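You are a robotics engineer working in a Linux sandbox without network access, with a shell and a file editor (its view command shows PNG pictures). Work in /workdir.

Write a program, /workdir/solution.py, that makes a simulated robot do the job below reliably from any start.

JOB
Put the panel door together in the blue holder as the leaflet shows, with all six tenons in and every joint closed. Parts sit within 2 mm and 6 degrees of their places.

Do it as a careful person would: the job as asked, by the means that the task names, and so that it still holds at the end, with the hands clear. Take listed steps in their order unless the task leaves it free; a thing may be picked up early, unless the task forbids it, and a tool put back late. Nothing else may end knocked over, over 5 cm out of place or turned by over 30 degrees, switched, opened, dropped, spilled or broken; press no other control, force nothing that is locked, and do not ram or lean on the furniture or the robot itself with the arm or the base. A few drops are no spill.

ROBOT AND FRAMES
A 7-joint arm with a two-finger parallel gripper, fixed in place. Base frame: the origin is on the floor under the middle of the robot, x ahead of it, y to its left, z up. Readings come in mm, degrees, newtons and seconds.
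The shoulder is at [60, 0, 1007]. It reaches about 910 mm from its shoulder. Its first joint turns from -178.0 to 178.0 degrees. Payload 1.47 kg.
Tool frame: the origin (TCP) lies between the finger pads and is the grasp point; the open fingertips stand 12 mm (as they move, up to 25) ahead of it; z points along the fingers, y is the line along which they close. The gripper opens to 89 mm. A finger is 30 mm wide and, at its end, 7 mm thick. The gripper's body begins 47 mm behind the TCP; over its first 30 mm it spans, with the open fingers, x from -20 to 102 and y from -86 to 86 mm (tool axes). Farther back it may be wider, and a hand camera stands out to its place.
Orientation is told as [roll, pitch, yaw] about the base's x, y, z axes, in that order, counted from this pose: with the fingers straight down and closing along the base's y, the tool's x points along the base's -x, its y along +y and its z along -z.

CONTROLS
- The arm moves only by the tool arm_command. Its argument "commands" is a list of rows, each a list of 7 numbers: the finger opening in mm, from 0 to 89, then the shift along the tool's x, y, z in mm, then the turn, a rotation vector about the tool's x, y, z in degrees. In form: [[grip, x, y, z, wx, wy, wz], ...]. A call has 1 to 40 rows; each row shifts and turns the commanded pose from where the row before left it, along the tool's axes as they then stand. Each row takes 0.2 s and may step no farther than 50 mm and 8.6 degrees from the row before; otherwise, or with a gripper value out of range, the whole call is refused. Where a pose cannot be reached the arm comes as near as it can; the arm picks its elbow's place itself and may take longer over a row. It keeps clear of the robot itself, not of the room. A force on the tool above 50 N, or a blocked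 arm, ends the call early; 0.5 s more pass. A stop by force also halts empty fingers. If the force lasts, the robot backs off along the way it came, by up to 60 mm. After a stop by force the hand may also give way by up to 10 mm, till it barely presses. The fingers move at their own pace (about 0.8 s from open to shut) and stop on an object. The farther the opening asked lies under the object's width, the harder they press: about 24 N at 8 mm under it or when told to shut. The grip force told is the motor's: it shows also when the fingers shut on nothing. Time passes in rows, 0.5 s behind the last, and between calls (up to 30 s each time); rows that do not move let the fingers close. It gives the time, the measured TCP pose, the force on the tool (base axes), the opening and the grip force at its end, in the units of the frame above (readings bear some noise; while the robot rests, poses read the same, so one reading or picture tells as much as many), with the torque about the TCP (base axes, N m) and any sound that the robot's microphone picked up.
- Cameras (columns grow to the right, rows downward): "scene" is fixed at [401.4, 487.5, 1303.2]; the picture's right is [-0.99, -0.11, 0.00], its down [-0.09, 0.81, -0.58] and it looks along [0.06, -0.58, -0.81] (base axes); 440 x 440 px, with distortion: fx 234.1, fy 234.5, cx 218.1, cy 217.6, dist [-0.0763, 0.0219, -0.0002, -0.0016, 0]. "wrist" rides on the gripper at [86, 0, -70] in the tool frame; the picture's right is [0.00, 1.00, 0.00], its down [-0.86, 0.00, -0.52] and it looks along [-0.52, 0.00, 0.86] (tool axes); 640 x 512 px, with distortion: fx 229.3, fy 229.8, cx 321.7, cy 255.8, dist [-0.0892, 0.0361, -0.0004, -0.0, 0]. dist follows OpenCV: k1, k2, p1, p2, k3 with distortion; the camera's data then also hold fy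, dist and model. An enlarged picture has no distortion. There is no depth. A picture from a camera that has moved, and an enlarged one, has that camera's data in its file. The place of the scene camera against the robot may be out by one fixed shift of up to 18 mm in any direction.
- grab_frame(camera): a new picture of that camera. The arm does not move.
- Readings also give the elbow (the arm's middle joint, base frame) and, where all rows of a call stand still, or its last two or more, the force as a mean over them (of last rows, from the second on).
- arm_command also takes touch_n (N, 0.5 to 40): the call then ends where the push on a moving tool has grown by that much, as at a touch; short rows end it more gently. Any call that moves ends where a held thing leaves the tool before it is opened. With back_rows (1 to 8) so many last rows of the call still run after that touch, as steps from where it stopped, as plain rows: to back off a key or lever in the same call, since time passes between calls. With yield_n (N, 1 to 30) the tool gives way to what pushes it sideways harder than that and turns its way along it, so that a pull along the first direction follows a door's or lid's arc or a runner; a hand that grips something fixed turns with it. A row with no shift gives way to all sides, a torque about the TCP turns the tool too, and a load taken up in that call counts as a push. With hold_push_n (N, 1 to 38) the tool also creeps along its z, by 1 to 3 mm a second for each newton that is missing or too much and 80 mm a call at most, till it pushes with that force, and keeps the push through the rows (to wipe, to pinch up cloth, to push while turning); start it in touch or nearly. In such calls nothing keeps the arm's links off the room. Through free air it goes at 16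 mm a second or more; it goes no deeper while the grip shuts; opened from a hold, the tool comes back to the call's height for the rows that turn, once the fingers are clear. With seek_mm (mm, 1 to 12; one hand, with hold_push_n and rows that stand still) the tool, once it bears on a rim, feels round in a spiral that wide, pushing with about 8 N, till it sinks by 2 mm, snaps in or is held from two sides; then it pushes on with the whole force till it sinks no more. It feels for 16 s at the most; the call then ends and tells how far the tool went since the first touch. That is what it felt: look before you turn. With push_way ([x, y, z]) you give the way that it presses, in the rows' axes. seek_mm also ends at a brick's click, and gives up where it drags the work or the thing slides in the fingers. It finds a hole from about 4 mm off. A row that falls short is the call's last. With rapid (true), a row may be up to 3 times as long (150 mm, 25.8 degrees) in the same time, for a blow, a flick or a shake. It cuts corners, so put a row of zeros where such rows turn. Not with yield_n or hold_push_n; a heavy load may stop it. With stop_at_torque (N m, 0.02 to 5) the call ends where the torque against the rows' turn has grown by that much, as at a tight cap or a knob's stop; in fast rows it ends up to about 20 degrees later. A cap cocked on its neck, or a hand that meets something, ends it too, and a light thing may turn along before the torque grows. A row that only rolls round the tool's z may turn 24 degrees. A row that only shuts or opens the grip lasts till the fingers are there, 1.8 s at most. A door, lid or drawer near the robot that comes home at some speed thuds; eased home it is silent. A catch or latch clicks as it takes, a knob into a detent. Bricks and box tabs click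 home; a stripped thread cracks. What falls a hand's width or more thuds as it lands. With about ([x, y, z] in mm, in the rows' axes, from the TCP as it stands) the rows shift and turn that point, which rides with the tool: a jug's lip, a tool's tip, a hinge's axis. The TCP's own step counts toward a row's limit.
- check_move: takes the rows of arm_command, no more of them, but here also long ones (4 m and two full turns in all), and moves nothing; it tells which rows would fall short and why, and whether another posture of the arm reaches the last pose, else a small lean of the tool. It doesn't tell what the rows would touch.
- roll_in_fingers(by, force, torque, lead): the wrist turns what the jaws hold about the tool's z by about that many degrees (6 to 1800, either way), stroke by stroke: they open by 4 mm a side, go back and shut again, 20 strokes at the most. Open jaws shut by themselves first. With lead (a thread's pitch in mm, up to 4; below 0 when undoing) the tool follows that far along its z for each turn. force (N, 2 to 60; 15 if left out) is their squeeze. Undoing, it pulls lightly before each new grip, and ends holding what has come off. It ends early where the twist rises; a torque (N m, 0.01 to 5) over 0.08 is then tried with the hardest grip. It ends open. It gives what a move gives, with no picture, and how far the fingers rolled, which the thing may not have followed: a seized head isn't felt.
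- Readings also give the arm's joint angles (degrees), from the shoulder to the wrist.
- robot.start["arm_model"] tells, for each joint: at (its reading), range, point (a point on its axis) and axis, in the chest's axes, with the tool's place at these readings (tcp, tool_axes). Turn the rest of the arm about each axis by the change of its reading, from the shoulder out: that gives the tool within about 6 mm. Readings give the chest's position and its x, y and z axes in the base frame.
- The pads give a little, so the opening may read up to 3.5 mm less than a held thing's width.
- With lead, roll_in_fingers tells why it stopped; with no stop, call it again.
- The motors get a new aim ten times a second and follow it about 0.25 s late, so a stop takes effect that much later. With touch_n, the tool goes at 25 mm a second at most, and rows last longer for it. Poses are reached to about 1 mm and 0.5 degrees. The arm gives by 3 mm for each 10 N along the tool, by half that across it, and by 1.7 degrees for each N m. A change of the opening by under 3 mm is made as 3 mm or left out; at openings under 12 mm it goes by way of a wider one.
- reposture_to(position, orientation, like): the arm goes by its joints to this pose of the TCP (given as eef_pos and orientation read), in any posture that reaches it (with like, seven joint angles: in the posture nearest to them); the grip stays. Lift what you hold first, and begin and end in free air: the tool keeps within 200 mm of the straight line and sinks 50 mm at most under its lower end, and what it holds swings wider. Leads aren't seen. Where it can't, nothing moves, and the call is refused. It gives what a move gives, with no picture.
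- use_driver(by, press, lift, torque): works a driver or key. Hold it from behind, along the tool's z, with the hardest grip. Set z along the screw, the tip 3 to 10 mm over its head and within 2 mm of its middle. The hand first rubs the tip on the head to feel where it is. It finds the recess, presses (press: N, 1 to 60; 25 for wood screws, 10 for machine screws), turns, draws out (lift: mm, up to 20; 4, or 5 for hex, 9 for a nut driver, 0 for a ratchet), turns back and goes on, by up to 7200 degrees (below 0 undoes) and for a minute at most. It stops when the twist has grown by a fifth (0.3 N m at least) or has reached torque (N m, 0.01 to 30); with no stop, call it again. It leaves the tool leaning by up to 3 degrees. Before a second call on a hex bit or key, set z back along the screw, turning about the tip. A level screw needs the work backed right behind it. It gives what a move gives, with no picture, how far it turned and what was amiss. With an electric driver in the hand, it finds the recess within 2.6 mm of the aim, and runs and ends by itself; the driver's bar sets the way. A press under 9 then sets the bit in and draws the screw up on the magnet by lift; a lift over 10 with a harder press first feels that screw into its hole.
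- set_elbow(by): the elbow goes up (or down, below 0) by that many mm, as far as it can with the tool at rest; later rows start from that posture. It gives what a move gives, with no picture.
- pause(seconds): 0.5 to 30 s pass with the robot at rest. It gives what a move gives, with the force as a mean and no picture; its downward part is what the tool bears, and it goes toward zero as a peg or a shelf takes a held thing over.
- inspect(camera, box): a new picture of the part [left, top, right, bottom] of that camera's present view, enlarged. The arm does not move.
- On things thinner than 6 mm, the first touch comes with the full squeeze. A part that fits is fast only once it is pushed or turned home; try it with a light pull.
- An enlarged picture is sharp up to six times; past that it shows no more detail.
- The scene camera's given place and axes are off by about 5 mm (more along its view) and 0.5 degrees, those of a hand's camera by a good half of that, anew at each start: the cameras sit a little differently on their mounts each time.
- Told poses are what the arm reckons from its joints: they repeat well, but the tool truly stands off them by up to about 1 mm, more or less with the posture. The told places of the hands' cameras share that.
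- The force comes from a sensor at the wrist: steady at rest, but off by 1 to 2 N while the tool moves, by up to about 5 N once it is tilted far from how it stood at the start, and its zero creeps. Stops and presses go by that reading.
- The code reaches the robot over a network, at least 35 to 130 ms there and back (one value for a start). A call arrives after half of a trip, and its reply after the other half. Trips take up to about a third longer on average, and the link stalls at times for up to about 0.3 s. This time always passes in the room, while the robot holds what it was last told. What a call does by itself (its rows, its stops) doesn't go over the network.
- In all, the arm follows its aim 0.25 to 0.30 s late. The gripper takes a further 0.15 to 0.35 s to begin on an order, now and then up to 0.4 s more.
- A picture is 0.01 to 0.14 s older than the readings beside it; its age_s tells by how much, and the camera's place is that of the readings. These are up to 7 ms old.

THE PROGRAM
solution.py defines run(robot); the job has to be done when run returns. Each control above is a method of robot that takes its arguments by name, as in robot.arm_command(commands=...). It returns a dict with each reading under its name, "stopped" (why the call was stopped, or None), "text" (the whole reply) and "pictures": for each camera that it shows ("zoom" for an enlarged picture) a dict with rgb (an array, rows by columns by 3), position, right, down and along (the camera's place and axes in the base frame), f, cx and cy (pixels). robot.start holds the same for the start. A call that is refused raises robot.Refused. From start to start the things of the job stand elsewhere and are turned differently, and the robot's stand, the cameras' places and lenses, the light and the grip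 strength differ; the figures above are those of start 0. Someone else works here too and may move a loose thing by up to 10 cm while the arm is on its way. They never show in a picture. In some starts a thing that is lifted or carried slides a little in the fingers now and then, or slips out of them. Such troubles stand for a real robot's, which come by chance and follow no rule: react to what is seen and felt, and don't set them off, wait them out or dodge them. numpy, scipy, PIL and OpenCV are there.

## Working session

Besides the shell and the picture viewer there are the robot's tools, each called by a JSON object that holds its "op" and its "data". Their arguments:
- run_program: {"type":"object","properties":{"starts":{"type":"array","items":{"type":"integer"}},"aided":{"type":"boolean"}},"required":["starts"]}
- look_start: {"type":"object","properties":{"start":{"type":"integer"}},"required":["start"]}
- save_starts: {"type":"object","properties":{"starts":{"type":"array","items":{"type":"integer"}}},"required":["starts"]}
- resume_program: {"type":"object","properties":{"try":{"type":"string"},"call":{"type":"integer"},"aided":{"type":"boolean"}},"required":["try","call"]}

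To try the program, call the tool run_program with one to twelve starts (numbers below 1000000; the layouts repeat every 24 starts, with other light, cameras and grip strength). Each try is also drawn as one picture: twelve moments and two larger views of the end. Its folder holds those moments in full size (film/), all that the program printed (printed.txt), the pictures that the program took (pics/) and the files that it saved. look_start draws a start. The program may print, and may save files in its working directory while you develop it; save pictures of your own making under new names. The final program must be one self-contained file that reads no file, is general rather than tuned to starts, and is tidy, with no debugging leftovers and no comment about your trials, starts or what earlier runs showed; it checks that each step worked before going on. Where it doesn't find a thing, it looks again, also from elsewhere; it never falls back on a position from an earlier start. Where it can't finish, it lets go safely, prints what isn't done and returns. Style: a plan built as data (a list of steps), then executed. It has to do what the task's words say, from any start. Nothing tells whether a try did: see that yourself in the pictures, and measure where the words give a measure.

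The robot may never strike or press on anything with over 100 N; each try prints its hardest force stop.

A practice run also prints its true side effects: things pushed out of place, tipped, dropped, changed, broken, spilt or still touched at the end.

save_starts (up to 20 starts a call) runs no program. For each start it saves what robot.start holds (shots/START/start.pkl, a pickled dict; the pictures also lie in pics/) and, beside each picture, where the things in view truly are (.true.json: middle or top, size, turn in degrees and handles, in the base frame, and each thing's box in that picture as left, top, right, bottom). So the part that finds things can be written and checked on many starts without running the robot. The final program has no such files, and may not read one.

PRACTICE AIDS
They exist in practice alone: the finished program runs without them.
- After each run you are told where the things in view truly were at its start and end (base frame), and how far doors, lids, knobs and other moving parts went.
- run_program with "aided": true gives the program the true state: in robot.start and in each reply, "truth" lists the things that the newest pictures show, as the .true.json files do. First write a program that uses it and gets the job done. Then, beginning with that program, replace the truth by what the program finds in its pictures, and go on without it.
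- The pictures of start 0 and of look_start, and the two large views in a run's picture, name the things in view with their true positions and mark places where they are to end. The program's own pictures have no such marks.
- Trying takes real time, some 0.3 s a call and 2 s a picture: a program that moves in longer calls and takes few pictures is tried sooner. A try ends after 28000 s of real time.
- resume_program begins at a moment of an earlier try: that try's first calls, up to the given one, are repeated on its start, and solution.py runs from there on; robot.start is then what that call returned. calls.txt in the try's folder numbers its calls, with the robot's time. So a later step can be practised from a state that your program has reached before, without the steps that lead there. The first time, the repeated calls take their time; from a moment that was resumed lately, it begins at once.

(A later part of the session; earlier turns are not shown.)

```bash
cd /workdir/dev; cat p4_vision.py p5_find.py
```

```text
# ---------------------------------------------------------------- pictures and edge fitting

OPT = dict(clear=0.3, rough=2.2)


def tints(rgb):
    """Logarithms of red and of blue, each against green."""
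    logs = np.log(rgb + np.float32(3))
    return logs[..., [0, 2]] - logs[..., [1]]


def likeness(rgb, colour, board_tint):
    """How well each pixel has the colour, from 0 to 1; the parts board is the reference."""
    def ramp(values, low, high):
        return np.clip((values - low) / (high - low), 0, 1)

    red, blue = np.moveaxis(tints(rgb) - np.float32(board_tint), -1, 0)
    warmth, purple = red - blue, red + 0.8 * blue
    if colour == "blue":
        return ramp(-warmth, 0.2, 0.4)
    if colour == "brown":
        return ramp(warmth, 0.18, 0.36) * ramp(purple, 0.11, 0.21)
    return ramp(warmth, 0.13, 0.27) * ramp(purple, 0.25, 0.15)


class View:
    """One picture of the wrist camera, with the hand as it stood then."""

    def __init__(self, picture, tool, opening, camera):
        self.rgb = picture["rgb"]
        self.told = frame(np.c_[picture["right"], picture["down"], picture["along"]], picture["position"])
        self.focal = np.array([picture["f"], picture.get("fy", picture["f"])])
        self.centre = np.array([picture["cx"], picture["cy"]])
        self.distortion = picture.get("dist", np.zeros(5))
        self.tool, self.camera = tool, camera
        self.hand = (finger_boxes(opening) + HAND_BODY).at(tool)

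    @property
    def pose(self):
        return self.pose_with(np.eye(4))

    def pose_with(self, remount):
        return self.tool @ remount @ self.camera.mount @ inverse(self.tool) @ self.told

    @property
    def eye(self):
        return self.pose[:3, 3]

    def project(self, points, pose=None):
        """Pixels of base-frame points; those behind the camera land far outside."""
        local = carry(inverse(self.pose if pose is None else pose), points)
        x, y = (local[..., i] / np.maximum(local[..., 2], 1e-3) for i in (0, 1))
        k1, k2, p1, p2, k3 = self.distortion
        r2 = np.minimum(x * x + y * y, 5.0)
        radial = 1 + r2 * (k1 + r2 * (k2 + r2 * k3))
        bent = np.stack([x * radial + 2 * p1 * x * y + p2 * (r2 + 2 * x * x),
                         y * radial + 2 * p2 * x * y + p1 * (r2 + 2 * y * y)], -1)
        return bent * self.focal + self.centre

    def rays(self, pixels):
        """Unit directions of pixels, in the camera's axes."""
        lens = np.array([[self.focal[0], 0, self.centre[0]], [0, self.focal[1], self.centre[1]], [0, 0, 1]])
        flat = cv2.undistortPoints(np.array(pixels, float).reshape(-1, 1, 2), lens,
                                   np.array(self.distortion, float))[:, 0]
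        return unit(np.c_[flat, np.ones(len(flat))])

    @cached_property
    def all_rays(self):
        pixels = np.indices(self.rgb.shape[:2])[::-1].transpose(1, 2, 0)
        return self.rays(pixels).reshape(self.rgb.shape).astype(np.float32)

    @cached_property
    def smoothed(self):
        return cv2.GaussianBlur(self.rgb.astype(np.float32), (0, 0), 0.9)

    def likeness(self, colour):
        return likeness(self.smoothed, colour, self.camera.board_tint)

    def on_plane(self, pixels, height):
        rays = self.rays(pixels) @ self.pose[:3, :3].T
        return self.eye + rays * (height - self.eye[2]) / np.minimum(rays[:, 2:], -1e-3)

    def grain(self, points):
        """How many pixels an edge at these points may be off, as the drawings are not exact."""
        return np.maximum(1, 0.22 * self.focal[0] / np.linalg.norm(points - self.eye, axis=-1))

    def within(self, pixels, margin=2):
        return ((pixels >= margin) & (pixels < np.array(self.rgb.shape[1::-1]) - 1 - margin)).all(-1)

    def sees(self, points, screens):
        seen = self.within(self.project(points))
        seen[seen] = ~(screens + self.hand).hide(points[seen], self.eye)
        return seen


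def sample(image, pixels):
    """Interpolated values of an image at an array of pixels."""
    flat = np.clip(pixels.reshape(-1, 2), -10, 5000).astype(np.float32)
    grid = np.resize(flat, (len(flat) // 1000 + 1, 1000, 2))
    values = cv2.remap(image, grid, None, cv2.INTER_LINEAR, borderMode=cv2.BORDER_REPLICATE)
    return values.reshape(-1, *image.shape[2:])[:len(flat)].reshape(*pixels.shape[:-1], *image.shape[2:])


def edge_points(shape, pose, view, screens, count):
    """Points on the shape's visible edges: own-frame places, pixels and picture normals."""
    starts, spans = shape.edges[:, 0], shape.edges[:, 1] - shape.edges[:, 0]
    fine = np.linspace(0, 1, 25)[:, None, None]
    traced = view.project(carry(pose, starts + spans * fine))
    lengths = np.linalg.norm(np.diff(traced, axis=0), axis=2) * view.within(traced[1:]) * view.within(traced[:-1])
    # Short edges get more than their share of points, since they tell where the long ones end.
    shares = np.sqrt(lengths.sum(0)) * (lengths.sum(0) > 5)
    numbers = np.ceil(np.minimum(count * shares / max(shares.sum(), 1), lengths.sum(0) / 2.5)).astype(int)
    owner = np.repeat(np.arange(len(starts)), numbers)
    if not len(owner):
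        return [np.zeros((0, size)) for size in (3, 2, 2)]
    part = np.concatenate([
        np.interp((np.arange(n) + 1) / (n + 1) * lengths[:, i].sum(),
                  np.r_[0, np.cumsum(lengths[:, i] + 1e-9)], fine.ravel())
        for i, n in enumerate(numbers)])
    local = starts[owner] + spans[owner] * part[:, None]
    seen = view.sees(carry(pose, local), screens + shape.solid.grown(-0.05).at(pose))
    local, ways = local[seen], unit(spans[owner[seen]])
    pixels = view.project(carry(pose, local))
    along = unit(view.project(carry(pose, local + ways * 0.1)) - pixels)
    return local, pixels, along[:, ::-1] * (1, -1)


def edge_candidates(view, pixels, normals, reach, keep, colour=None):
    """Where the colour steps along each normal, in pixels, and how clearly (0 to 1).

    A step that has the given colour on neither side counts for less.
    """
    offsets = np.arange(-reach - 3, reach + 4)
    beside = np.arange(-3, 4)[:, None, None] * (normals[:, ::-1] * (1, -1))[:, None, None]
    grid = pixels[:, None, None] + offsets[:, None] * normals[:, None, None] + beside
    profile = sample(view.rgb.astype(np.float32), grid).mean(1)
    slope = np.linalg.norm(ndimage.gaussian_filter1d(profile, 0.9, axis=1, order=1), axis=2)
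    before, here, after = slope[:, 2:-4], slope[:, 3:-3], slope[:, 4:-2]
    contrast = np.maximum(here - 0.9, 0) / (profile[:, 3:-3].mean(2) + 25)
    clearness = contrast / (contrast + 0.025) * (here > before) * (here >= after)
    if colour:
        alike = likeness(profile, colour, view.camera.board_tint)
        clearness *= 0.3 + 0.7 * np.maximum(alike[:, :-6], alike[:, 6:])
    places = offsets[3:-3] + np.clip(0.5 * (after - before) / (2 * here - before - after + 1e-6), -0.5, 0.5)
    best = np.argsort(-clearness, axis=1)[:, :keep]
    return np.take_along_axis(places, best, 1), np.take_along_axis(clearness, best, 1)


@dataclass
class Fit:
    """A pose, and the share of its edge points that show: of all, and of those that fix its worst axis."""
    pose: np.ndarray
    support: float = 0.0
    weakest: float = 0.0
    points: int = 0
    mount: np.ndarray = None


def best_change(jacobian, places, clearness, spread, centre, search):
    """The change of parameters that lays the edge points on the edge candidates."""
    prior = np.diag(1 / spread ** 2) * len(jacobian) / 60
    # Points that alone tell some direction count for more, lest long edges drown them.
    shares = ((jacobian @ np.linalg.inv(jacobian.T @ jacobian + prior)) * jacobian).sum(1)
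    shares = 0.3 / len(shares) + 0.7 * shares / shares.sum()

    def matches(changes, width):
        return clearness * np.exp(-0.5 * ((places - (changes @ jacobian.T)[..., None]) / width) ** 2)

    def best_of(changes, blur):
        for width in np.geomspace(blur, 0.7, 10):
            weights = matches(changes, width)
            weights /= (weights.sum(2, keepdims=True) + 0.15) * width ** 2
            normal = (jacobian.T * weights.sum(2)[:, None]) @ jacobian + prior
            pull = (weights * places).sum(2) @ jacobian + prior @ centre
            changes = np.linalg.solve(normal, pull[..., None])[..., 0]
        doubts = 0.002 * (((changes - centre) / spread) ** 2).sum(1)
        return changes[np.argmax(matches(changes, 1.5).max(2) @ shares - doubts)]

    def rough_scores(changes, blur):
        reach = int(np.abs(places).max()) + 2
        steps = np.arange(-reach, reach + 1)[:, None]
        table = (clearness[:, None] * np.exp(-0.5 * ((steps - places[:, None]) / blur) ** 2)).max(2)
        index = np.clip(np.rint(changes @ jacobian.T).astype(int) + reach, 0, 2 * reach)
        return table[np.arange(len(table)), index] @ shares

    if not search:
        return best_of(np.zeros((1, len(spread))), 1.5)
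    blur = max(1.5, 0.2 * np.sqrt(((jacobian * spread) ** 2).sum(1).mean()))
    trials = np.random.default_rng(0).normal(size=(2000, len(spread))) * spread
    trials *= np.linspace(0, 1.3, len(trials))[:, None] ** 0.5
    change = best_of(trials[np.r_[0, np.argsort(-rough_scores(trials, blur))[:15]]], blur)
    # Few edges tell some directions apart, so each direction is also searched by itself.
    ways = np.r_[np.linalg.svd(jacobian * spread, full_matrices=False)[2][:5] * spread, np.diag(spread)[:6]]
    for _ in range(2):
        lines = change + np.linspace(-3.5, 3.5, 57)[:, None, None] * ways
        scores = rough_scores(lines, 2)
        peaks = np.argsort(-scores * (scores >= ndimage.maximum_filter1d(scores, 5, axis=0)), axis=None)[:24]
        change = best_of(np.r_[[change], lines.reshape(-1, len(spread))[peaks]], 2)
    return change


def fit_edges(shape, pose, views, spread, screens=Boxes(), axes=None):
    """Refines a pose until the shape's edges lie on those in the views.

    The spread tells how far off the pose may be, as a nudge in the given axes
    (else the shape's own). Six more numbers let the camera's mount vary too.
    """
    spread = np.array(spread, float)
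    axes = pose if axes is None else axes
    grip = inverse(axes) @ pose
    change = np.zeros(len(spread))

    def unpack(values):
        return axes @ nudge(values) @ grip, nudge(values[6:]) if len(values) > 6 else np.eye(4)

    for stage in range(3):
        rows = []
        for view in views:
            placed, mount = unpack(change)
            local, _, normals = edge_points(shape, placed, view, screens, 600)
            if len(local) < 4:
                continue
            pixels = [view.project(carry(moved, local), view.pose_with(mounted)) for moved, mounted
                      in map(unpack, change + np.r_[[0 * change], 0.01 * np.eye(len(change))])]
            jacobian = ((np.array(pixels[1:]) - pixels[0]) * normals).sum(2).T / 0.01
            grain = view.grain(carry(placed, local))[:, None]
            leaps = 3 * np.percentile(np.linalg.norm(jacobian * spread, axis=1), 90) if stage == 0 else 0
            reach = int(min(max(leaps, 5 * grain.mean()), 90))
            places, clearness = edge_candidates(view, pixels[0], normals, reach, 4 if stage else 10, shape.colour)
            rows.append((jacobian / grain, places / grain, clearness))
        if not rows:
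            return Fit(pose, mount=np.eye(4))
        jacobian, places, clearness = (np.concatenate(column) for column in zip(*rows))
        step = best_change(jacobian, places, clearness, spread, -change, stage == 0)
        change = change + step
    misses = np.abs(places - (jacobian @ step)[:, None])
    support = ((clearness * (misses < 1.2)).max(1) > 0.2).mean()
    telling = jacobian[:, :3] ** 2 + 1e-5
    weakest = (((clearness * (misses < OPT['rough'])).max(1) > OPT['clear']) @ telling / telling.sum(0)).min()
    placed, mount = unpack(change)
    return Fit(placed, support, weakest, len(jacobian), mount)


# ---------------------------------------------------------------- finding things by their colour

def depth_map(view, solid):
    """For each pixel, how far from the camera it meets the solid."""
    depth = np.full(view.rgb.shape[:2], 1e4, np.float32)
    wires = np.array(blocks(centred((1, 1, 1))), float)
    wires = np.linspace(wires[:, 0], wires[:, 1], 9).reshape(-1, 3)
    for pose, half in zip(solid.poses, solid.halves):
        points = carry(pose, wires * half)
        points = points[(points - view.eye) @ view.pose[:3, 2] > 5]
        if len(points):
            (left, top), (right, bottom) = np.clip(
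                np.percentile(view.project(points), (0, 100), axis=0) + [[-2], [3]], 0, 4000).astype(int)
            window = depth[top:bottom, left:right]
            rays = view.all_rays[top:bottom, left:right] @ (view.pose[:3, :3].T @ pose[:3, :3])
            enter, leave = slab_passage(carry(inverse(pose), view.eye), rays, half)
            window[:] = np.minimum(window, np.where((enter < leave) & (leave > 0), enter, 1e4))
    return depth


def blue_patches(view, height):
    """Middle, heading, length and width of each blue patch, as if it lay level at that height."""
    mask = cv2.morphologyEx((view.likeness("blue") > 0.5).astype(np.uint8), cv2.MORPH_OPEN, np.ones((3, 3)))
    patches = []
    for contour in cv2.findContours(mask, cv2.RETR_EXTERNAL, cv2.CHAIN_APPROX_NONE)[0]:
        if cv2.contourArea(contour) > 250 and view.within(contour[:, 0], 1).all():
            middle, sides, angle = cv2.minAreaRect(view.on_plane(contour[:, 0], height)[:, :2].astype(np.float32))
            patches.append((np.r_[middle, height], angle + 90 * (sides[1] > sides[0]), max(sides), min(sides)))
    return patches


def find_holder(view):
    """The holder's pose from one wide view, or None. Its known length tells how far off it is."""
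    fits = []
    for middle, yaw, length, width in blue_patches(view, view.eye[2] - 400):
        if 3.6 < length / max(width, 1) < 5.4:
            place = view.eye + (middle - view.eye) * 376 / length
            for half_turn in (0, 180):
                fit = Fit(shift(place) @ spin(Z * (yaw + half_turn)))
                for spread in ((4, 4, 8, 0.4, 0.4, 1), (2, 2, 3, 0.4, 0.4, 0.4)):
                    fit = fit_edges(FIXTURES, fit.pose, [view], spread)
                fits.append(fit)
    best = max(fits, key=lambda fit: fit.support, default=None)
    if best is None or best.support < 0.6:
        return None
    return shift(best.pose[:3, 3]) @ spin(Z * heading(best.pose[:3, 0]))


def find_leaflet(views, holder):
    """The leaflet's pose from the blue figure on it, or None."""
    table = holder[2, 3] + TABLE_TOP
    for view in views:
        for middle, yaw, length, width in blue_patches(view, table + LEAFLET_MARK[2]):
            if 160 < length < 230 and width < 110:
                yaw += 180 * (abs(wrap(yaw - heading(holder[:3, 0]))) > 90)
                fit = Fit(shift(middle) @ spin(Z * yaw) @ shift(-LEAFLET_MARK))
                for spread in ((6, 6, 0.3, 0.1, 0.1, 3), (2, 2, 0.3, 0.1, 0.1, 0.5)):
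                    fit = fit_edges(LEAFLET, fit.pose, views, spread)
                if fit.support > 0.6:
                    return fit.pose
    return None


def skin(shape):
    """Points spread over the shape's hull, each with the area vector that it stands for."""
    counts = np.clip(np.rint(shape.half / shape.half.min() * 1.6), 3, 8).astype(int)
    inner = shape.half - np.minimum(0.25 * shape.half, 2.5)
    ticks = [np.linspace(-half, half, count) for count, half in zip(counts, inner)]
    points, areas = [], []
    for axis, side in itertools.product(range(3), (1, -1)):
        face = list(itertools.product(*ticks[:axis], [side * (shape.half[axis] - 0.5)], *ticks[axis + 1:]))
        points += face
        areas += [np.eye(3)[axis] * 2 * shape.half.prod() / shape.half[axis] / len(face)] * len(face)
    return np.array(points), np.array(areas)


class Evidence:
    """Where the views show a colour (+1) or lack it (-1), unless known things account for that."""

    def __init__(self, views, colour, known):
        self.views, self.maps = views, []
        self.solid = sum((shape.solid.at(pose) for shape, pose in known), Boxes())
        alike = sum((shape.solid.at(pose) for shape, pose in known if shape.colour == colour), Boxes())
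        for view in views:
            values = 2 * view.likeness(colour) - 1
            values[(depth_map(view, alike.grown(2)) < 1e4) & (values > 0)] = 0
            values[[0, -1]] = values[:, [0, -1]] = 0
            self.maps.append(np.dstack([values, depth_map(view, self.solid.grown(1) + view.hand.grown(2))]))

    def at(self, index, points):
        view = self.views[index]
        values, depth = np.moveaxis(sample(self.maps[index], view.project(points)), -1, 0)
        return values * (np.linalg.norm(points - view.eye, axis=-1) < depth + 4)

    def hull(self, points):
        """The points that have the colour in several views and lack it in none."""
        votes = np.zeros(len(points))
        for index in range(len(self.views)):
            here = self.at(index, points)
            points, votes = points[here > -0.5], (votes + here)[here > -0.5]
        points = points[votes > min(1.5, len(self.views) - 0.5)]
        return points[~self.solid.grown(2).contain(points)]

    def blobs(self, points, spacing, volume):
        """The connected parts of the hull; first those that have about the given volume."""
        points = self.hull(points)
        if not len(points):
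            return []
        tree = cKDTree(points)
        _, labels = connected_components(tree.sparse_distance_matrix(tree, 1.5 * spacing), directed=False)
        misfits = np.abs(np.log(np.bincount(labels) * spacing ** 3 / volume))
        return [points[labels == label] for label in np.argsort(misfits) if misfits[label] < 3]

    def cover(self, shape, poses):
        """For each pose, the evidence under the shape's outlines, and the area that bears any."""
        points, areas = skin(shape)
        turns = poses[:, :3, :3].transpose(0, 2, 1)
        points, areas = points @ turns + poses[:, None, :3, 3], areas @ turns
        total, sight = np.zeros((2, len(poses)))
        for index, view in enumerate(self.views):
            weights = np.abs((areas * unit(points - view.eye)).sum(2))
            here = self.at(index, points)
            total += (weights * here).sum(1)
            sight += (weights * (here != 0)).sum(1)
        return total, sight

    def fill(self, shape, pose):
        """How well the shape's outlines are filled, from -1 to 1; None if it is hardly in sight."""
        total, sight = self.cover(shape, pose[None])
        return total[0] / sight[0] if sight[0] > 2 * shape.half.prod() / np.median(shape.half) else None

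    def search(self, shape, seeds, floor):
        """Poses in which the shape covers most of the colour: one for each way to rest, one leaning."""
        chance = np.random.default_rng(0)
        levers = np.sqrt((shape.half ** 2).sum() - shape.half ** 2)
        found = []
        for resting in [*RESTING, None] if len(seeds) else ():
            poses = np.tile(np.eye(4), (1500, 1, 1))
            poses[:, :3, 3] = chance.choice(seeds, len(poses))
            if resting is None:
                poses[:, :3, :3], free = Rotation.random(len(poses), random_state=chance).as_matrix(), np.ones(3)
            else:
                poses[:, :3, :3] = Rotation.from_rotvec(Z * chance.uniform(0, np.pi, (len(poses), 1))).as_matrix()
                poses, free = poses @ resting, np.abs(resting[2, :3])
            for step in np.geomspace(0.3 * np.median(shape.half) + 3, 0.5, 14):
                poses[:, 2, 3] = np.maximum(poses[:, 2, 3], floor + np.abs(poses[:, 2, :3]) @ shape.half)
                best = poses[np.argsort(-self.cover(shape, poses)[0])[:20]]
                sizes = chance.normal(size=(240, 6)) * step * (chance.random((240, 6)) < 0.6)
                steps = np.tile(np.eye(4), (240, 1, 1))
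                steps[:, :3, 3] = sizes[:, :3] * np.sqrt(shape.half / np.median(shape.half))
                steps[:, :3, :3] = Rotation.from_rotvec(sizes[:, 3:] * free / levers).as_matrix()
                poses = np.r_[best, np.tile(best, (12, 1, 1)) @ steps]
            found.append(best[0])
        return found


def edge_votes(shape, edges, pose, views, screens):
    """How many points of these edges of the shape are in sight, and how many of them show."""
    seen = shown = 0
    for view in views:
        _, pixels, normals = edge_points(shape.only(edges), pose, view, screens, 100)
        if len(pixels):
            places, clearness = edge_candidates(view, pixels, normals, 5, 4)
            seen += len(pixels)
            shown += ((clearness * (np.abs(places) < 1.5)).max(1) > 0.35).sum()
    return seen, shown
```

```bash
cd /workdir/dev; cat p6_plan.py p2_arm.py
```

```text
# ---------------------------------------------------------------- planning grasps and routes

# In the holder's frame: the table, and the room beyond its end that the hand keeps out of.
FURNITURE = Boxes.spanning((-460, 1500, -280, 700, -80, TABLE_TOP), (-1500, -515, -190, 700, -80, 135))
OVER_THE_TABLE = Boxes.spanning((-420, 520, -250, 330, TABLE_TOP, 300))
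# Where the fingertips may come on each kind of part; the least area for a firm grip, and one that makes it sure.
HOLDS = {
    STILE: ([X * x for x in (0, 25, -25, 50, -50)], 250, 800),
    END_RAIL: ([Z * z for z in (46, -46, 34, -34, 20, -20)], 200, 850),
    MIDDLE_RAIL: ([Z * z for z in (46, -46, 34, -34, 20, -20)], 200, 850),
    PANEL: ([np.array([x, 0, z]) for x in (0, 30, -30) for z in (46, -46, 60, -60)], 250, 850),
    TENON: ([np.array([x, 0, z]) for x in (0, 4, -4) for z in (9, -9, 5, -5)], 140, 340),
}
# A tenon that lies flat can only be pinched with the fingertips' corners, at these places.
PINCHES = {TENON: [np.array([0, y, z]) for y in (3, -3) for z in (10, -10)]}
PAD = np.array([(x, 0, -z) for x in np.arange(-14, 15, 2) for z in np.arange(3, 37, 2)], float)
FINGER_ROOM = 11.0
STAND_OFF = 55.0
LIFT = 35.0
HOVER = 22.0


def raised(poses, height):
    return shift(Z * height) @ poses


def backed(tools, length=STAND_OFF):
    return tools @ shift(-Z * length)


@dataclass
class Grasp:
    """The tool's pose and the middle of the contact, both in the part's frame."""
    tool: np.ndarray
    contact: np.ndarray
    width: float
    firm: bool
    cost: float

    @property
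    def opening(self):
        return self.width + FINGER_ROOM


@cache
def grasps_of(shape):
    holds, firm_area, sure_area = HOLDS[shape]
    thin, _, long = np.argsort(shape.half)
    grasps = []
    for axis, side, turn in itertools.product(np.flatnonzero(shape.half < 25), (1, -1), range(0, 360, 15)):
        width, closing = 2 * shape.half[axis], np.eye(3)[axis] * side
        approach = carry(spin(closing * turn), np.eye(3)[thin if axis == long else long])
        axes = np.c_[np.cross(closing, approach), closing, approach]
        tips = [(hold + approach * bite, firm_area) for hold in holds for bite in (-9, -6, -3, 0, 3, 6, 10, 14)]
        tips += [(pinch + axes[:, 0] * corner, 10) for pinch in PINCHES.get(shape, ()) for corner in (0, 15, -15)]
        for tip, least_area in {(tuple(tip * (closing == 0)), area) for tip, area in tips}:
            pad = carry(frame(axes, tip), PAD)
            pad = pad[shape.hull.contain(pad)]
            area, tool = 4 * len(pad), backed(frame(axes, tip), fingertip(width))
            if area > least_area and (HAND_BODY + HAND_CAMERA).at(tool).clearance(shape.hull) > 6:
                cost = 3 * max(0, 1 - area / sure_area) + 0.1 * area / sure_area + 0.8 * (axis != thin)
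                grasps.append(Grasp(tool, pad.mean(0), width, area > firm_area and axis != long, cost))
    return grasps


def touching(spot, yaw, lean):
    """The tool's pose in which the lowest edge of the closed fingertips rests on a spot."""
    tool = tool_pose(spot, yaw, lean)
    ends = carry(tool, [(x, y, fingertip(0)) for x, y in oblong(-15, 15, -7, 7)])
    return shift(spot - ends[ends[:, 2] < ends[:, 2].min() + 0.5].mean(0)) @ tool


@dataclass
class Transfer:
    """A way to bring a part to a goal: the grasp, and the part's pose at the goal."""
    grasp: Grasp
    goal: np.ndarray
    cost: float

    @property
    def tool(self):
        return self.goal @ self.grasp.tool


class Planner:
    """Finds poses and paths that the arm can reach and that keep clear of given obstacles."""

    def __init__(self, kinematics):
        self.kinematics = kinematics

    def reaches(self, tools):
        return (self.kinematics.spare_reach(tools) > 12) & (np.abs(self.kinematics.twist(tools)) < 135)

    def room(self, tool, carried, obstacles):
        """The clearance of the arm's end, with the boxes that ride on the tool."""
        return (carried.at(tool) + self.kinematics.forearm(tool)).clearance(obstacles)

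    def posture_costs(self, shape, pose, rise):
        """For each grasp, how awkward it is to hold a part so; infinite beyond the arm's reach or under the part."""
        grasps, floor = grasps_of(shape), shape.hull.at(pose).corners()[:, 2].min()
        tools = pose @ np.array([grasp.tool for grasp in grasps])
        levers = np.linalg.norm(np.array([grasp.contact for grasp in grasps]) @ pose[:2, :3].T, axis=1)
        costs = ((lean_of(tools) / 35) ** 2 + levers * shape.half.prod() / 1e6
                 + np.abs(self.kinematics.twist(tools)) / 600)
        within = self.reaches(np.array([tools, raised(tools, rise), backed(tools)])).all(0)
        tips = tools[:, 2, 3] + tools[:, 2, 2] * 24 - np.abs(tools[:, 2, 0]) * 15
        return np.where(within & (lean_of(tools) < 62) & (tips > floor), costs, np.inf)

    def tightness(self, tool, grasp, obstacles, rise):
        """The cost of little room for the hand at a grasp, on coming and on leaving."""
        opened, closed = hand_boxes(grasp.opening), hand_boxes(grasp.width)
        room = np.inf
        for stop, hand in [(tool, opened + closed), (backed(tool, STAND_OFF / 2), opened), (backed(tool), opened),
                           (raised(tool, rise / 2), closed), (raised(tool, rise), closed)]:
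            room = min(room, self.room(stop, hand, obstacles))
            if room < (1.5 if grasp.firm else 0.5):
                return np.inf
        return 0.3 * max(0, 7 - room)

    def transfer(self, shape, pose, goals, rise, obstacles):
        """The best transfer of a part to one of the goals, which it enters from `rise` above; or None."""
        grasps = grasps_of(shape)
        goals = [goal @ turn for goal in goals for turn in shape.symmetries]
        costs = (np.array([grasp.cost + 2 * (not grasp.firm) for grasp in grasps])
                 + self.posture_costs(shape, pose, LIFT) / 2
                 + np.array([self.posture_costs(shape, goal, rise) for goal in goals]))
        best, picks = Transfer(None, None, np.inf), {}
        for i, j in zip(*np.unravel_index(np.argsort(costs, axis=None), costs.shape)):
            if costs[i, j] >= best.cost - 0.05:
                break
            if j not in picks:
                picks[j] = self.tightness(pose @ grasps[j].tool, grasps[j], obstacles, LIFT)
            cost = costs[i, j] + picks[j]
            if cost < best.cost:
                cost += self.tightness(goals[i] @ grasps[j].tool, grasps[j], obstacles, rise)
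            if cost < best.cost:
                best = Transfer(grasps[j], goals[i], cost)
        return best if best.grasp else None

    def can_take(self, shape, pose, obstacles):
        grasps, costs = grasps_of(shape), self.posture_costs(shape, pose, LIFT)
        return sum(self.tightness(pose @ grasps[i].tool, grasps[i], obstacles, LIFT) < np.inf
                   for i in np.flatnonzero(np.isfinite(costs))[::3]) >= 4

    def fingertip_poses(self, shape, pose):
        """Reachable poses of the closed fingertips on top of a part, the plainest first."""
        up, long = np.argmax(np.abs(pose[2, :3])), np.argmax(shape.half)
        top = np.eye(3)[up] * np.sign(pose[2, up]) * shape.half
        spots = carry(pose, [top + np.eye(3)[long] * shape.half * share * (long != up) for share in (0, 0.6, -0.6)])
        bearing = self.kinematics.bearing(pose[:3, 3])
        tools = [touching(spot, bearing + 180 + twist, carry(spin(Z * (bearing + way)), -Y * lean)[:2])
                 for lean in (0, 20, 35, 50) for spot in spots for way in range(0, 360, 45 if lean else 360)
                 for twist in (0, 45, -45, 90)]
        return [tool for tool in tools if self.reaches(np.array([tool, raised(tool, LIFT)])).all()]

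    def drag(self, shape, pose, obstacles, table):
        """Where to press on a part, and which way to drag it, so that it can be taken afterwards; or None."""
        inward = unit((self.kinematics.shoulder - pose[:3, 3]) * (1, 1, 0))
        tools, hand, body = self.fingertip_poses(shape, pose), hand_boxes(0), shape.hull.grown(-2)
        for length, turn in itertools.product((35, 60, 90, 130), (0, 30, -30, 60, -60, 90, -90, 135, -135, 180)):
            way = carry(spin(Z * turn), inward) * length
            stops = [shift(way * share) for share in np.linspace(0, 1, length // 10 + 1)]
            end = stops[-1] @ pose
            if (table.contain(end[None, :3, 3])[0] and body.at(*stops[1:] @ pose).clearance(obstacles) > 0
                    and self.can_take(shape, end, obstacles)):
                for tool in tools:
                    path = np.array([raised(tool, LIFT), *stops @ tool, raised(stops[-1] @ tool, LIFT)])
                    if self.reaches(path).all() and all(self.room(stop, hand, obstacles) > 3 for stop in path):
                        return tool, way
        return None

    def drawn_in(self, pose):
        """The pose, brought towards the robot until it is within reach."""
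        inward = unit((self.kinematics.shoulder - pose[:3, 3]) * (1, 1, 0))
        for _ in range(60):
            if self.kinematics.spare_reach(pose) > 12:
                break
            pose = shift(inward * 6) @ pose
        return pose

    def route(self, start, end, carried, obstacles, least_height):
        """The lowest path from one pose to another that keeps well clear, or None."""
        def clear(poses, margin):
            return all(self.room(pose, carried, obstacles) >= margin for pose in poses)

        snug = [min(self.room(pose, carried, obstacles) - 0.5, 6) for pose in (start, end)]
        for margin, rise in itertools.product((24, 10), range(0, 330, 20)):
            height = max(min(start[2, 3], end[2, 3]), least_height) + rise
            first, last = (self.drawn_in(raised(pose, max(0, height - pose[2, 3]))) for pose in (start, end))
            if not clear([first, last], margin):
                continue
            across = [self.drawn_in(pose) for pose in self.kinematics.sweep(first, last)]
            finely = [pose for pair in zip([first] + across, across) for pose in straight(*pair, 18)]
            if (clear(finely, margin) and clear(straight(start, first, 10), snug[0])
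                    and clear(straight(last, end, 10), snug[1])):
                return straight(start, first) + across + straight(last, end)
        return None


# ---------------------------------------------------------------- arm and hand

TOOL_DOWN = frame(np.diag([-1.0, 1.0, -1.0]))
WIDE_OPEN = 89.0
CAMERA_PLACE = np.array([86.0, 0.0, -70.0])
HAND_BODY = Boxes.spanning(
    (-20, 20, -50, 50, -77, -47), (-36, 36, -50, 50, -150, -77), (-64, -30, -16, 16, -125, -80),
    (-46, 46, -46, 46, -290, -150))
HAND_CAMERA = Boxes.spanning((72, 106, -15, 15, -100, -64), (30, 85, -7, 7, -135, -85))


def fingertip(opening):
    """How far the fingertips stand ahead of the TCP; they swing on 55 mm links."""
    return np.sqrt(55.0 ** 2 - (opening / 2 - 8.9) ** 2) - 29.8


def finger_boxes(opening):
    pad, tip = opening / 2, fingertip(opening)
    finger = [(15, pad, pad + 7, tip - 12, tip), (15, pad, pad + 12, tip - 37, tip - 12),
              (16, pad, pad + 26, tip - 60, tip - 37), (14, 20, max(pad + 42, 68), -100, tip - 52)]
    return Boxes.spanning(*[(-x, x, side * y0, side * y1, z0, z1)
                            for x, y0, y1, z0, z1 in finger for side in (1, -1)])


def hand_boxes(opening):
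    return finger_boxes(opening) + HAND_BODY + HAND_CAMERA


def tool_pose(place, yaw, lean=(0, 0)):
    """The tool turned about the vertical, then leant by a horizontal rotation vector."""
    return shift(place) @ spin([*lean, 0]) @ spin(Z * yaw) @ TOOL_DOWN


def yaw_of(tools):
    return np.degrees(np.arctan2(-tools[..., 1, 0] - tools[..., 0, 1], tools[..., 1, 1] - tools[..., 0, 0]))


def lean_of(tools):
    return np.degrees(np.arccos(np.clip(-tools[..., 2, 2], -1, 1)))


def straight(start, end, step=40.0, turn=7.5):
    """Evenly spaced poses after the start, up to the end."""
    change = difference(start, end)
    count = int(max(np.linalg.norm(change[:3]) / step, np.linalg.norm(change[3:]) / turn)) + 1
    return [start @ nudge(change * (i + 1) / count) for i in range(count)]


def nearest_on(path, pose):
    """The pose on the path that is nearest to a given one, or that one if it lies well off the path."""
    fine = [path[0]] + [stop for pair in zip(path, path[1:]) for stop in straight(*pair, 0.5, 0.2)]
    best = min(fine, key=lambda stop: np.abs((stop - pose) * (200, 200, 200, 1)).sum())
    return best if np.all(np.less(distance(best, pose), (4, 1.5))) else pose


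class Kinematics:
    """What the arm can reach, from the model that the robot tells."""

    def __init__(self, start):
        model = start["arm_model"]
        chest = frame(np.transpose(start["chest axes"]), start["chest position"])
        self.rest = np.array(model["at"])
        self.limits = np.array(model["range"])
        self.points = carry(chest, model["point"])
        self.axes = unit(np.array(model["axis"]) @ chest[:3, :3].T)
        self.tool = chest @ frame(np.transpose(model["tool_axes"]), model["tcp"])
        self.shoulder, elbow, wrist = self.points[[1, 3, 5]]
        self.span = np.linalg.norm(elbow - self.shoulder) + np.linalg.norm(wrist - elbow)
        wrist = carry(inverse(self.tool), wrist)
        self.wrist_back, self.wrist_aside = -wrist[2], np.linalg.norm(wrist[:2])

    def bearing(self, places):
        return heading(places[..., :2] - self.shoulder[:2])

    def twist(self, tools):
        """The tool's yaw, counted from where its camera faces away from the robot."""
        return wrap(yaw_of(tools) - self.bearing(tools[..., :3, 3]) - 180)

    def wrist(self, tools):
        along = tools[..., :3, 2]
        hub = tools[..., :3, 3] - along * self.wrist_back
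        inward = self.shoulder - hub
        return hub + unit(inward - along * (inward * along).sum(-1, keepdims=True)) * self.wrist_aside

    def spare_reach(self, tools):
        length = np.linalg.norm(self.wrist(tools) - self.shoulder, axis=-1)
        return np.minimum(self.span - length, length - 170)

    def forearm(self, pose):
        """A box around the wrist and the near half of the forearm."""
        wrist = self.wrist(pose)
        along = unit(self.shoulder + Z * 100 - wrist)
        across = unit(np.cross(Z, along))
        axes = np.c_[along, across, np.cross(along, across)]
        return Boxes(frame(axes, wrist + along * 70), (120, 70, 52))

    def forward(self, joints):
        chain, points, axes = np.eye(4), [], []
        for point, axis, angle in zip(self.points, self.axes, joints - self.rest):
            points.append(carry(chain, point))
            axes.append(chain[:3, :3] @ axis)
            chain = chain @ shift(point) @ spin(axis * angle) @ shift(-point)
        return chain @ self.tool, np.array(points), np.array(axes)

    def elbow_up(self, pose):
        """Joint angles that reach the pose with the elbow on top."""
        joints = np.array([self.bearing(pose[:3, 3]), 20, 0, 90, 0, 70, -self.twist(pose)], float)
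        for _ in range(60):
            tool, points, axes = self.forward(joints)
            error = difference(tool, pose).reshape(2, 3) @ tool[:3, :3].T
            error = np.r_[np.degrees(error[0] / 300), error[1]]
            jacobian = np.r_[np.cross(axes, tool[:3, 3] - points).T / 300, axes.T]
            solver = jacobian.T @ np.linalg.inv(jacobian @ jacobian.T + 1e-4 * np.eye(6))
            upright = np.eye(7)[2] * -0.3 * joints[2]
            step = solver @ error + (np.eye(7) - solver @ jacobian) @ upright
            joints = np.clip(joints + step / max(1, np.abs(step).max() / 20), *self.limits.T)
        return joints

    def sweep(self, start, end):
        """Poses that lead round the robot, turning the way that the wrist allows."""
        def coordinates(pose):
            place = pose[:3, 3]
            lean = unit(np.cross(-Z, pose[:3, 2])) * lean_of(pose)
            return np.r_[np.linalg.norm(place[:2] - self.shoulder[:2]), self.bearing(place), place[2],
                         self.twist(pose), lean[:2]]

        def pose_at(radius, bearing, height, twist, *lean):
            place = self.shoulder * (1, 1, 0) + carry(spin(Z * bearing), (radius, 0, height))
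            return tool_pose(place, twist + bearing + 180, lean)

        first = coordinates(start)
        change = coordinates(end) - first
        length = np.linalg.norm([change[0], np.radians(change[1]) * first[0], change[2]])
        turn = np.linalg.norm([change[1] + change[3], *change[4:]])
        count = int(max(length / 35, turn / 7)) + 1
        return [pose_at(*first + change * (i + 1) / count) for i in range(count - 1)] + [end]


class Arm:
    """The robot's controls, in base-frame poses."""

    def __init__(self, robot):
        self.robot = robot
        self.kinematics = Kinematics(robot.start)
        self.note(robot.start)
        self.aim = self.tool
        self.opening = min(self.gap, WIDE_OPEN)

    def note(self, reply):
        turn = Rotation.from_euler("xyz", reply["orientation"], degrees=True)
        self.tool = frame(turn.as_matrix(), reply["eef_pos"]) @ TOOL_DOWN
        self.force, self.torque = np.array(reply["force"]), np.array(reply["ft_torque"])
        self.gap = reply["finger_gap"]
        self.joints = np.array(reply["joint angles"])
        self.elbow = np.array(reply["elbow"])
        self.stopped = reply["stopped"]

    def follow(self, poses, **options):
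        """Moves through the poses; returns False if the robot ended the move early."""
        path = [self.aim]
        for pose in poses:
            path += straight(path[-1], pose, 48, 8.4)
        for first in range(0, len(path) - 1, 40):
            leg = path[first:first + 41]
            rows = [[float(self.opening), *difference(a, b).tolist()] for a, b in zip(leg, leg[1:])]
            self.note(self.robot.arm_command(commands=rows, **options))
            self.aim = leg[-1]
            if self.stopped or distance(self.aim, self.tool)[0] > 12:
                self.aim = nearest_on(leg, self.tool)
                return False
        return True

    def move(self, pose, step=40.0, **options):
        return self.follow(straight(self.aim, pose, step), **options)

    def resync(self):
        """In free air the tool stands at its aim, so the reckoning may be corrected."""
        error = difference(self.aim, self.tool)
        far_off = np.linalg.norm(error[:3]) > 2 or np.linalg.norm(error[3:]) > 0.8
        self.aim = self.aim @ nudge(error * (1.0 if far_off else 0.3))

    def settle_at(self, pose, points):
        """Goes to a pose, again while the joints' coarse steps leave these points aside; False at a touch."""
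        for _ in range(4):
            if not self.follow(straight(self.aim, pose, 5) + [pose] * 2, touch_n=5):
                return False
            aside = carry(self.tool @ inverse(pose), points) - points
            if np.linalg.norm(aside[:, :2], axis=1).max() < 0.6:
                break
            self.resync()
        return True

    def keep_elbow_up(self):
        kinematics = self.kinematics
        sag = kinematics.forward(kinematics.elbow_up(self.aim))[1][3, 2] - self.elbow[2]
        if sag > 40:
            self.note(self.robot.set_elbow(by=float(sag)))

    def set_fingers(self, opening):
        self.opening = float(np.clip(opening, 0, WIDE_OPEN))
        self.follow([self.aim] * 2)

    def rest(self):
        self.note(self.robot.pause(seconds=0.5))

    def reposture(self, pose):
        angles = Rotation.from_matrix((pose @ TOOL_DOWN)[:3, :3]).as_euler("xyz", degrees=True)
        self.note(self.robot.reposture_to(position=pose[:3, 3].tolist(), orientation=angles.tolist(),
                                          like=self.kinematics.elbow_up(pose).tolist()))
        self.aim = pose if distance(pose, self.tool)[0] < 3 else self.tool
```

```bash
cd /workdir/dev; cat p3_shapes.py; cat st.py; cat t9.py; cat build.sh; cat drops.py; ls
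```

```text
# ---------------------------------------------------------------- the kit

def ring(*corners):
    return list(zip(corners, corners[1:] + corners[:1]))


def oblong(x0, x1, y0, y1):
    return [(x0, y0), (x1, y0), (x1, y1), (x0, y1)]


def rim(outline, z):
    return ring(*[(x, y, z) for x, y in outline])


def prism(outline, z0, z1):
    """The edges of an upright prism."""
    return rim(outline, z0) + rim(outline, z1) + [((x, y, z0), (x, y, z1)) for x, y in outline]


def blocks(spans):
    return [edge for span in spans for edge in prism(oblong(*span[:4]), *span[4:])]


def centred(*halves):
    return [(-x, x, -y, y, -z, z) for x, y, z in halves]


class Shape:
    """A thing's edges and solid, its colour, and the half turns that leave it the same."""

    def __init__(self, name, edges, solid, colour=None, half_turns=()):
        self.name, self.colour = name, colour
        self.edges = np.array(edges, float)
        self.solid = solid if isinstance(solid, Boxes) else Boxes.spanning(*solid)
        self.half = np.abs(self.edges).max((0, 1))
        self.hull = Boxes(np.eye(4), self.half)
        self.symmetries = [np.eye(4)] + [spin(axis * 180) for axis in half_turns]

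    def only(self, edges, solid=None):
        return Shape(self.name, edges, solid or self.solid, self.colour)

    @cached_property
    def plain(self):
        """The shape without its grooves and mortises."""
        return self if self.colour == "pale" else self.only(blocks(centred(self.half)), self.hull)

    @cached_property
    def restings(self):
        """The different ways in which it can rest on one of its faces."""
        ways = []
        for way in RESTING + [spin(X * 180) @ way for way in RESTING]:
            if not any(np.allclose((way @ turn)[2], other[2]) for turn in self.symmetries for other in ways):
                ways.append(way)
        return ways


RESTING = [np.eye(4), spin(Y * 90), spin(X * 90)]
JOINT_SPACING = 150.0
BOARD_TOP, TABLE_TOP = -10.0, -19.0
STILE_SLOTS = [edge for x0, x1, y in [(-160.2, -139.8, 4.2), (-137.7, -12.3, 3.5), (-10.2, 10.2, 4.2),
                                      (12.3, 137.7, 3.5), (139.8, 160.2, 4.2)]
               for edge in rim(oblong(x0, x1, -y, y), 20)]
RAIL_GROOVE = [edge for y in (-3.5, 3.5)
               for edge in ring((12.3, y, -62.5), (20, y, -62.5), (20, y, 62.5), (12.3, y, 62.5))[:3]]


def rail_shape(name, both_grooved):
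    grooved = [(20, -10), (20, -3.5), (12.3, -3.5), (12.3, 3.5), (20, 3.5), (20, 10)]
    other = grooved if both_grooved else [(20, -10), (20, 10)]
    mortise = oblong(-10.2, 10.2, -4.2, 4.2)
    edges = prism(grooved + [(-x, -y) for x, y in other], -62.5, 62.5) + rim(mortise, 62.5) + rim(mortise, -62.5)
    spans = [(-20, 20, 3.5, 10, -62.5, 62.5), (-20, 20, -10, -3.5, -62.5, 62.5),
             (-12.3 if both_grooved else -20, 12.3, -10, 10, -62.5, 62.5)]
    return Shape(name, edges, spans, "brown", [X, Y, Z] if both_grooved else [X])


def tenon_shape():
    def octagon(x, y, cut):
        half = [(x, cut - y), (x, y - cut), (x - cut, y), (cut - x, y)]
        return half + [(-a, -b) for a, b in half]

    tip = octagon(8.8, 2.8, 1.3)
    edges = prism(octagon(10, 4, 2), -16, 16) + rim(tip, 18) + rim(tip, -18)
    spans = centred((10, 2, 16), (9, 3, 16), (8, 4, 16), (8.8, 1.5, 18), (7.5, 2.8, 18))
    return Shape("tenon", edges, spans, "pale", [X, Y, Z])


def panel_shape():
    tip = oblong(-59.8, 59.8, -1.8, 1.8)
    edges = prism(oblong(-61, 61, -3, 3), -67, 67) + rim(tip, 69) + rim(tip, -69)
    return Shape("panel", edges, centred((61, 3, 67), (59.8, 1.8, 69)), "pale", [X, Y, Z])


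def holder_shape():
    spans = [(-185, 185, -40, 40, BOARD_TOP, 0)]
    for end in (1, -1):
        spans += [(end * 170.7, end * 180.5, -18, 18, 0, 14)]
        spans += [(end * 90, end * 150, side * 10.7, side * 18.5, 0, 17.5) for side in (1, -1)]
    return Shape("holder", blocks(spans), spans, "blue")


def leaflet_shape():
    """Its origin lies on the table, under the middle of the sheet's lower edge."""
    print_marks = [edge for span in [(8.5, 192, 25, 64.5), (16, 184.3, 40, 49.5), (-210, 210, 0, 300)]
                   for edge in rim(oblong(*span), 0)]
    solid = Boxes.spanning((-210, 210, 0, 300, -4, 0)).at(LEAFLET_FACE) + Boxes.spanning((-210, 210, 1, 193, 0, 4))
    return Shape("leaflet", carry(LEAFLET_FACE, print_marks), solid)


# The parts board and its racks are told in the holder's frame.
BOARD_SPAN = (-390, 390, -225, 105, TABLE_TOP, BOARD_TOP)
RACK_SPANS = [(-332, -268, -86, 86, BOARD_TOP, 10), (-357, -213, -201, -114, BOARD_TOP, 2),
              (250, 270, -150, 4, BOARD_TOP, 12), (330, 350, -150, 4, BOARD_TOP, 12)]
TENON_SOCKETS = [shift(x, y, 8) for y in (-130, -185) for x in (-235, -285, -335)]
PANEL_SLOTS = [shift(300, y, 59) for y in (-23, -123)]
LEAFLET_FACE = shift(0, 0, 5.7) @ spin(X * 60)
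LEAFLET_MARK = carry(LEAFLET_FACE, (100, 45, 0))

STILE = Shape("stile", blocks(centred((170, 10, 20))) + STILE_SLOTS, centred((170, 10, 20)), "brown", [Z])
END_RAIL = rail_shape("end rail", False)
MIDDLE_RAIL = rail_shape("middle rail", True)
TENON = tenon_shape()
PANEL = panel_shape()
HOLDER = holder_shape()
LEAFLET = leaflet_shape()
RACKS = Shape("racks", blocks(RACK_SPANS), RACK_SPANS, "pale")
BOARD = Shape("parts board", blocks([BOARD_SPAN]), [BOARD_SPAN])
FINGERS = Shape("open fingers", [
    edge for side in (1, -1) for edge in np.array([
        ((15.65, 51.87, -6), (15.65, 51.87, 6)), ((15.49, 47.3, 10.35), (15.49, 50.7, 10.35)),
        ((-8, 44.4, 10.49), (10, 44.4, 10.49)), ((-14.13, 44.4, -21), (-14.13, 44.4, 5))]) * (1, side, 1)], [])


def assembly(things):
    """One shape out of several, each given with its pose."""
    solid = sum((shape.solid.at(pose) for shape, pose in things), Boxes())
    edges = np.concatenate([carry(pose, shape.edges) for shape, pose in things])
    return Shape("assembly", edges, solid)


FIXTURES = assembly([(shape, np.eye(4)) for shape in (HOLDER, RACKS, BOARD)])


from off import *
class R:
    class Refused(Exception): pass
SH={s.name:s for s in KIT}; SEATS=[q for st in PLAN for q in st.seats]
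def joiner(start):
    r=R(); r.start=pickle.load(open(f'/workdir/shots/{start%24}/start.pkl','rb')); return Joiner(r)
def restore(run,n=None):
    S=pickle.load(open(f'/workdir/runs/{run}/states.pkl','rb')); s=S[-1] if n is None else [s for s in S if s['n']>=n][0]
    j=joiner(int(run.split('start')[1])); W=j.place; W.holder,W.leaflet=s['holder'],s['leaflet']; j.arm.aim=s['aim']
    W.parts=[Part(SH[n],p,None if i is None else SEATS[i]) for n,p,i in s['parts']]; return j
def why(j,part):
    P=j.planner; G=grasps_of(part.shape); c=P.posture_costs(part.shape,part.pose,LIFT); ok=np.nonzero(np.isfinite(c))[0]
    tools=part.pose@np.array([g.tool for g in G]); print(part.shape.name,part.pose[:3,3],'long axis',part.pose[:3,2],'grasps',len(G),'lean ok',(lean_of(tools)<62).sum(),'reach ok',len(ok))
    obs=j.place.obstacles(part); t=[P.tightness(tools[i],G[i],obs,LIFT) for i in ok]; good=ok[np.isfinite(t)] if len(ok) else []
    print('  free',len(good),sorted(set((int(G[i].width),int(lean_of(tools[i]))) for i in good)))
    if len(ok) and not len(good):
        best=max(ok,key=lambda i:P.room(tools[i],hand_boxes(G[i].opening),obs)); print('  best room',P.room(tools[best],hand_boxes(G[best].opening),obs),G[best].width,lean_of(tools[best]))
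        print('  ',[(s.name,round(hand_boxes(G[best].opening).at(tools[best]).clearance(s.solid.at(p)),1)) for s,p in j.place.things(part) if hand_boxes(G[best].opening).at(tools[best]).clearance(s.solid.at(p))<3])
def view_at(j,run,call,opening=89):
    fn=pic_files(run)[call]; d=json.load(open(fn[:-4]+'.json')); d['rgb']=cv2.imread(fn)[:,:,::-1].copy(); d['call']=call
    F=first_meta(run); told=frame(np.c_[d['right'],d['down'],d['along']],d['position'])
    if d['rgb'].shape[:2]==(512,640) and 'dist' in d: tool=told@F
    else:
        m=[v for f in run_fits(run) for v in f['views'] if v[0].get('call')==call]; return run_view(run,*m[0],j.camera)
    return View(d,tool,opening,j.camera)
@cache
def first_meta(run):
    m,tool,_=run_fits(run)[0]['views'][0]; return inverse(frame(np.c_[m['right'],m['down'],m['along']],m['position']))@tool
def wide_calls(run,a,b): return [int(l.split()[0]) for l in open(f'/workdir/runs/{run}/calls.txt') if 'grab_frame' in l and a<=int(l.split()[0])<=b]
_restore=restore
def restore(run,n=None):
    S=pickle.load(open(f'/workdir/runs/{run}/states.pkl','rb')); s=S[-1] if n is None else [s for s in S if s['n']>=n][0]
    j=_restore(run,n); j.camera.mount=s['mount']; j.camera.board_tint=s['tint']; return j
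def crop(v,p,r=30,scale=4):
    u=v.project(np.array([p],float))[0].round().astype(int); im=np.pad(v.rgb,((r,r),(r,r),(0,0)))
    u=np.clip(u,0,np.array(v.rgb.shape[1::-1])-1); c=im[u[1]:u[1]+2*r,u[0]:u[0]+2*r]
    return cv2.resize((255*(c[:,:,::-1]/255.)**0.7).astype(np.uint8),None,fx=scale,fy=scale,interpolation=cv2.INTER_CUBIC)
def dry(j):
    j.fit_part=lambda p,t,s: print('  FIT',p.shape.name,t.grasp.width,lean_of(p.pose@t.grasp.tool).round(),lean_of(t.tool).round(),t.grasp.contact,'%.1f'%t.cost)
    j.park=lambda p,t: print('  PARK',p.shape.name,t.grasp.width,lean_of(p.pose@t.grasp.tool).round(),lean_of(t.tool).round(),t.goal[:3,3],t.goal[2,:3],'%.1f'%t.cost)
    j.drag=lambda p,t,w: print('  DRAG',p.shape.name,lean_of(t).round(),w)
    t0=time.time()
    try: j.advance(j.next_seats())
    except Setback as e:
        if 'dragged' not in str(e): print('  ',e,'%.0fs'%(time.time()-t0))
from st import *
exec(open('truth.py').read())
for run in sys.argv[1:]:
    j=restore(run,0); W=j.place; t0=time.time(); C=wide_calls(run,3,16); V=[view_at(j,run,c) for c in C]
    W.parts=[p for p in W.parts if p.shape in (TENON,PANEL)]; T=true_things(int(run.split('start')[1])%24); out=[]
    for shape in [STILE]*2+[MIDDLE_RAIL]*3:
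        p=W.find(shape,V)
        if p is None: out.append('NONE'); continue
        W.parts.append(p); t=min(T,key=lambda t:np.linalg.norm(t['centre']-p.pose[:3,3]))
        out.append('%s%s'%(t['name'][5 if 'door' in t['name'] else 0],(p.pose[:3,3]-t['centre']).round().astype(int)))
    print(run,len(V),' '.join(out),'%.0fs'%(time.time()-t0),flush=True)
#!/bin/bash
cd /workdir/dev; cat p[0-9]_*.py > ../solution.py
if [ "$1" != final ]; then cat debug.py >> ../solution.py; fi
if [ "$1" = drops ]; then cat drops.py >> ../solution.py; fi
python -m pyflakes ../solution.py 2>/dev/null | head; python -m py_compile ../solution.py && wc -l ../solution.py

# ---- test hook: lets parts fall in order to exercise the recovery
_RNG = []; _DROPPED = Counter()
_CHANCE = {'tenon': 0.4, 'end rail': 0.3, 'middle rail': 0.3, 'stile': 0.35, 'panel': 0.1}
_travel = Workplace.travel
def _dtravel(s, pose, path=None):
    j = _JOB[0]
    if not _RNG: _RNG.append(np.random.default_rng(int(s.camera.first.rgb.astype(int).sum())))
    progress = len(s.parts) - len(j.loose())
    if j.held and not _DROPPED[progress] and sum(_DROPPED.values()) < 4 and _RNG[0].random() < _CHANCE[j.held.shape.name]:
        path = s.route_to(pose); n = int(_RNG[0].integers(1, 14)); _DROPPED[progress] += 1
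        s.arm.follow(path[:n]); _log('DROP', j.held.shape.name, 'row', n, 'of', len(path), (s.arm.tool @ j.grip)[:3, 3])
        s.arm.set_fingers(j.grasp.width + 4); s.arm.rest(); s.arm.set_fingers(0); s.arm.rest(); j.check_grip()
    _travel(s, pose, path)
Workplace.travel = _dtravel
b1.py
b2.py
b3.py
base0.py
build.sh
col.py
debug.py
drops.py
e1.py
e2.py
e3.py
ed.py
hand_overlay.py
kin0.py
lg.sh
m1.py
mont.py
mounts.pkl
mounts2.pkl
off.py
ov.py
p1_geom.py
p2_arm.py
p3_shapes.py
p4_vision.py
p5_find.py
p6_plan.py
p7_look.py
p8_job.py
st.py
t1.py
t2.py
t3.py
t4.py
t5.py
t6.py
t7.py
t8.py
t9.py
tb.py
truth.py
v1.py
v2.py
v3.py
v4.py
v5.py
v6.py
x1.py
```

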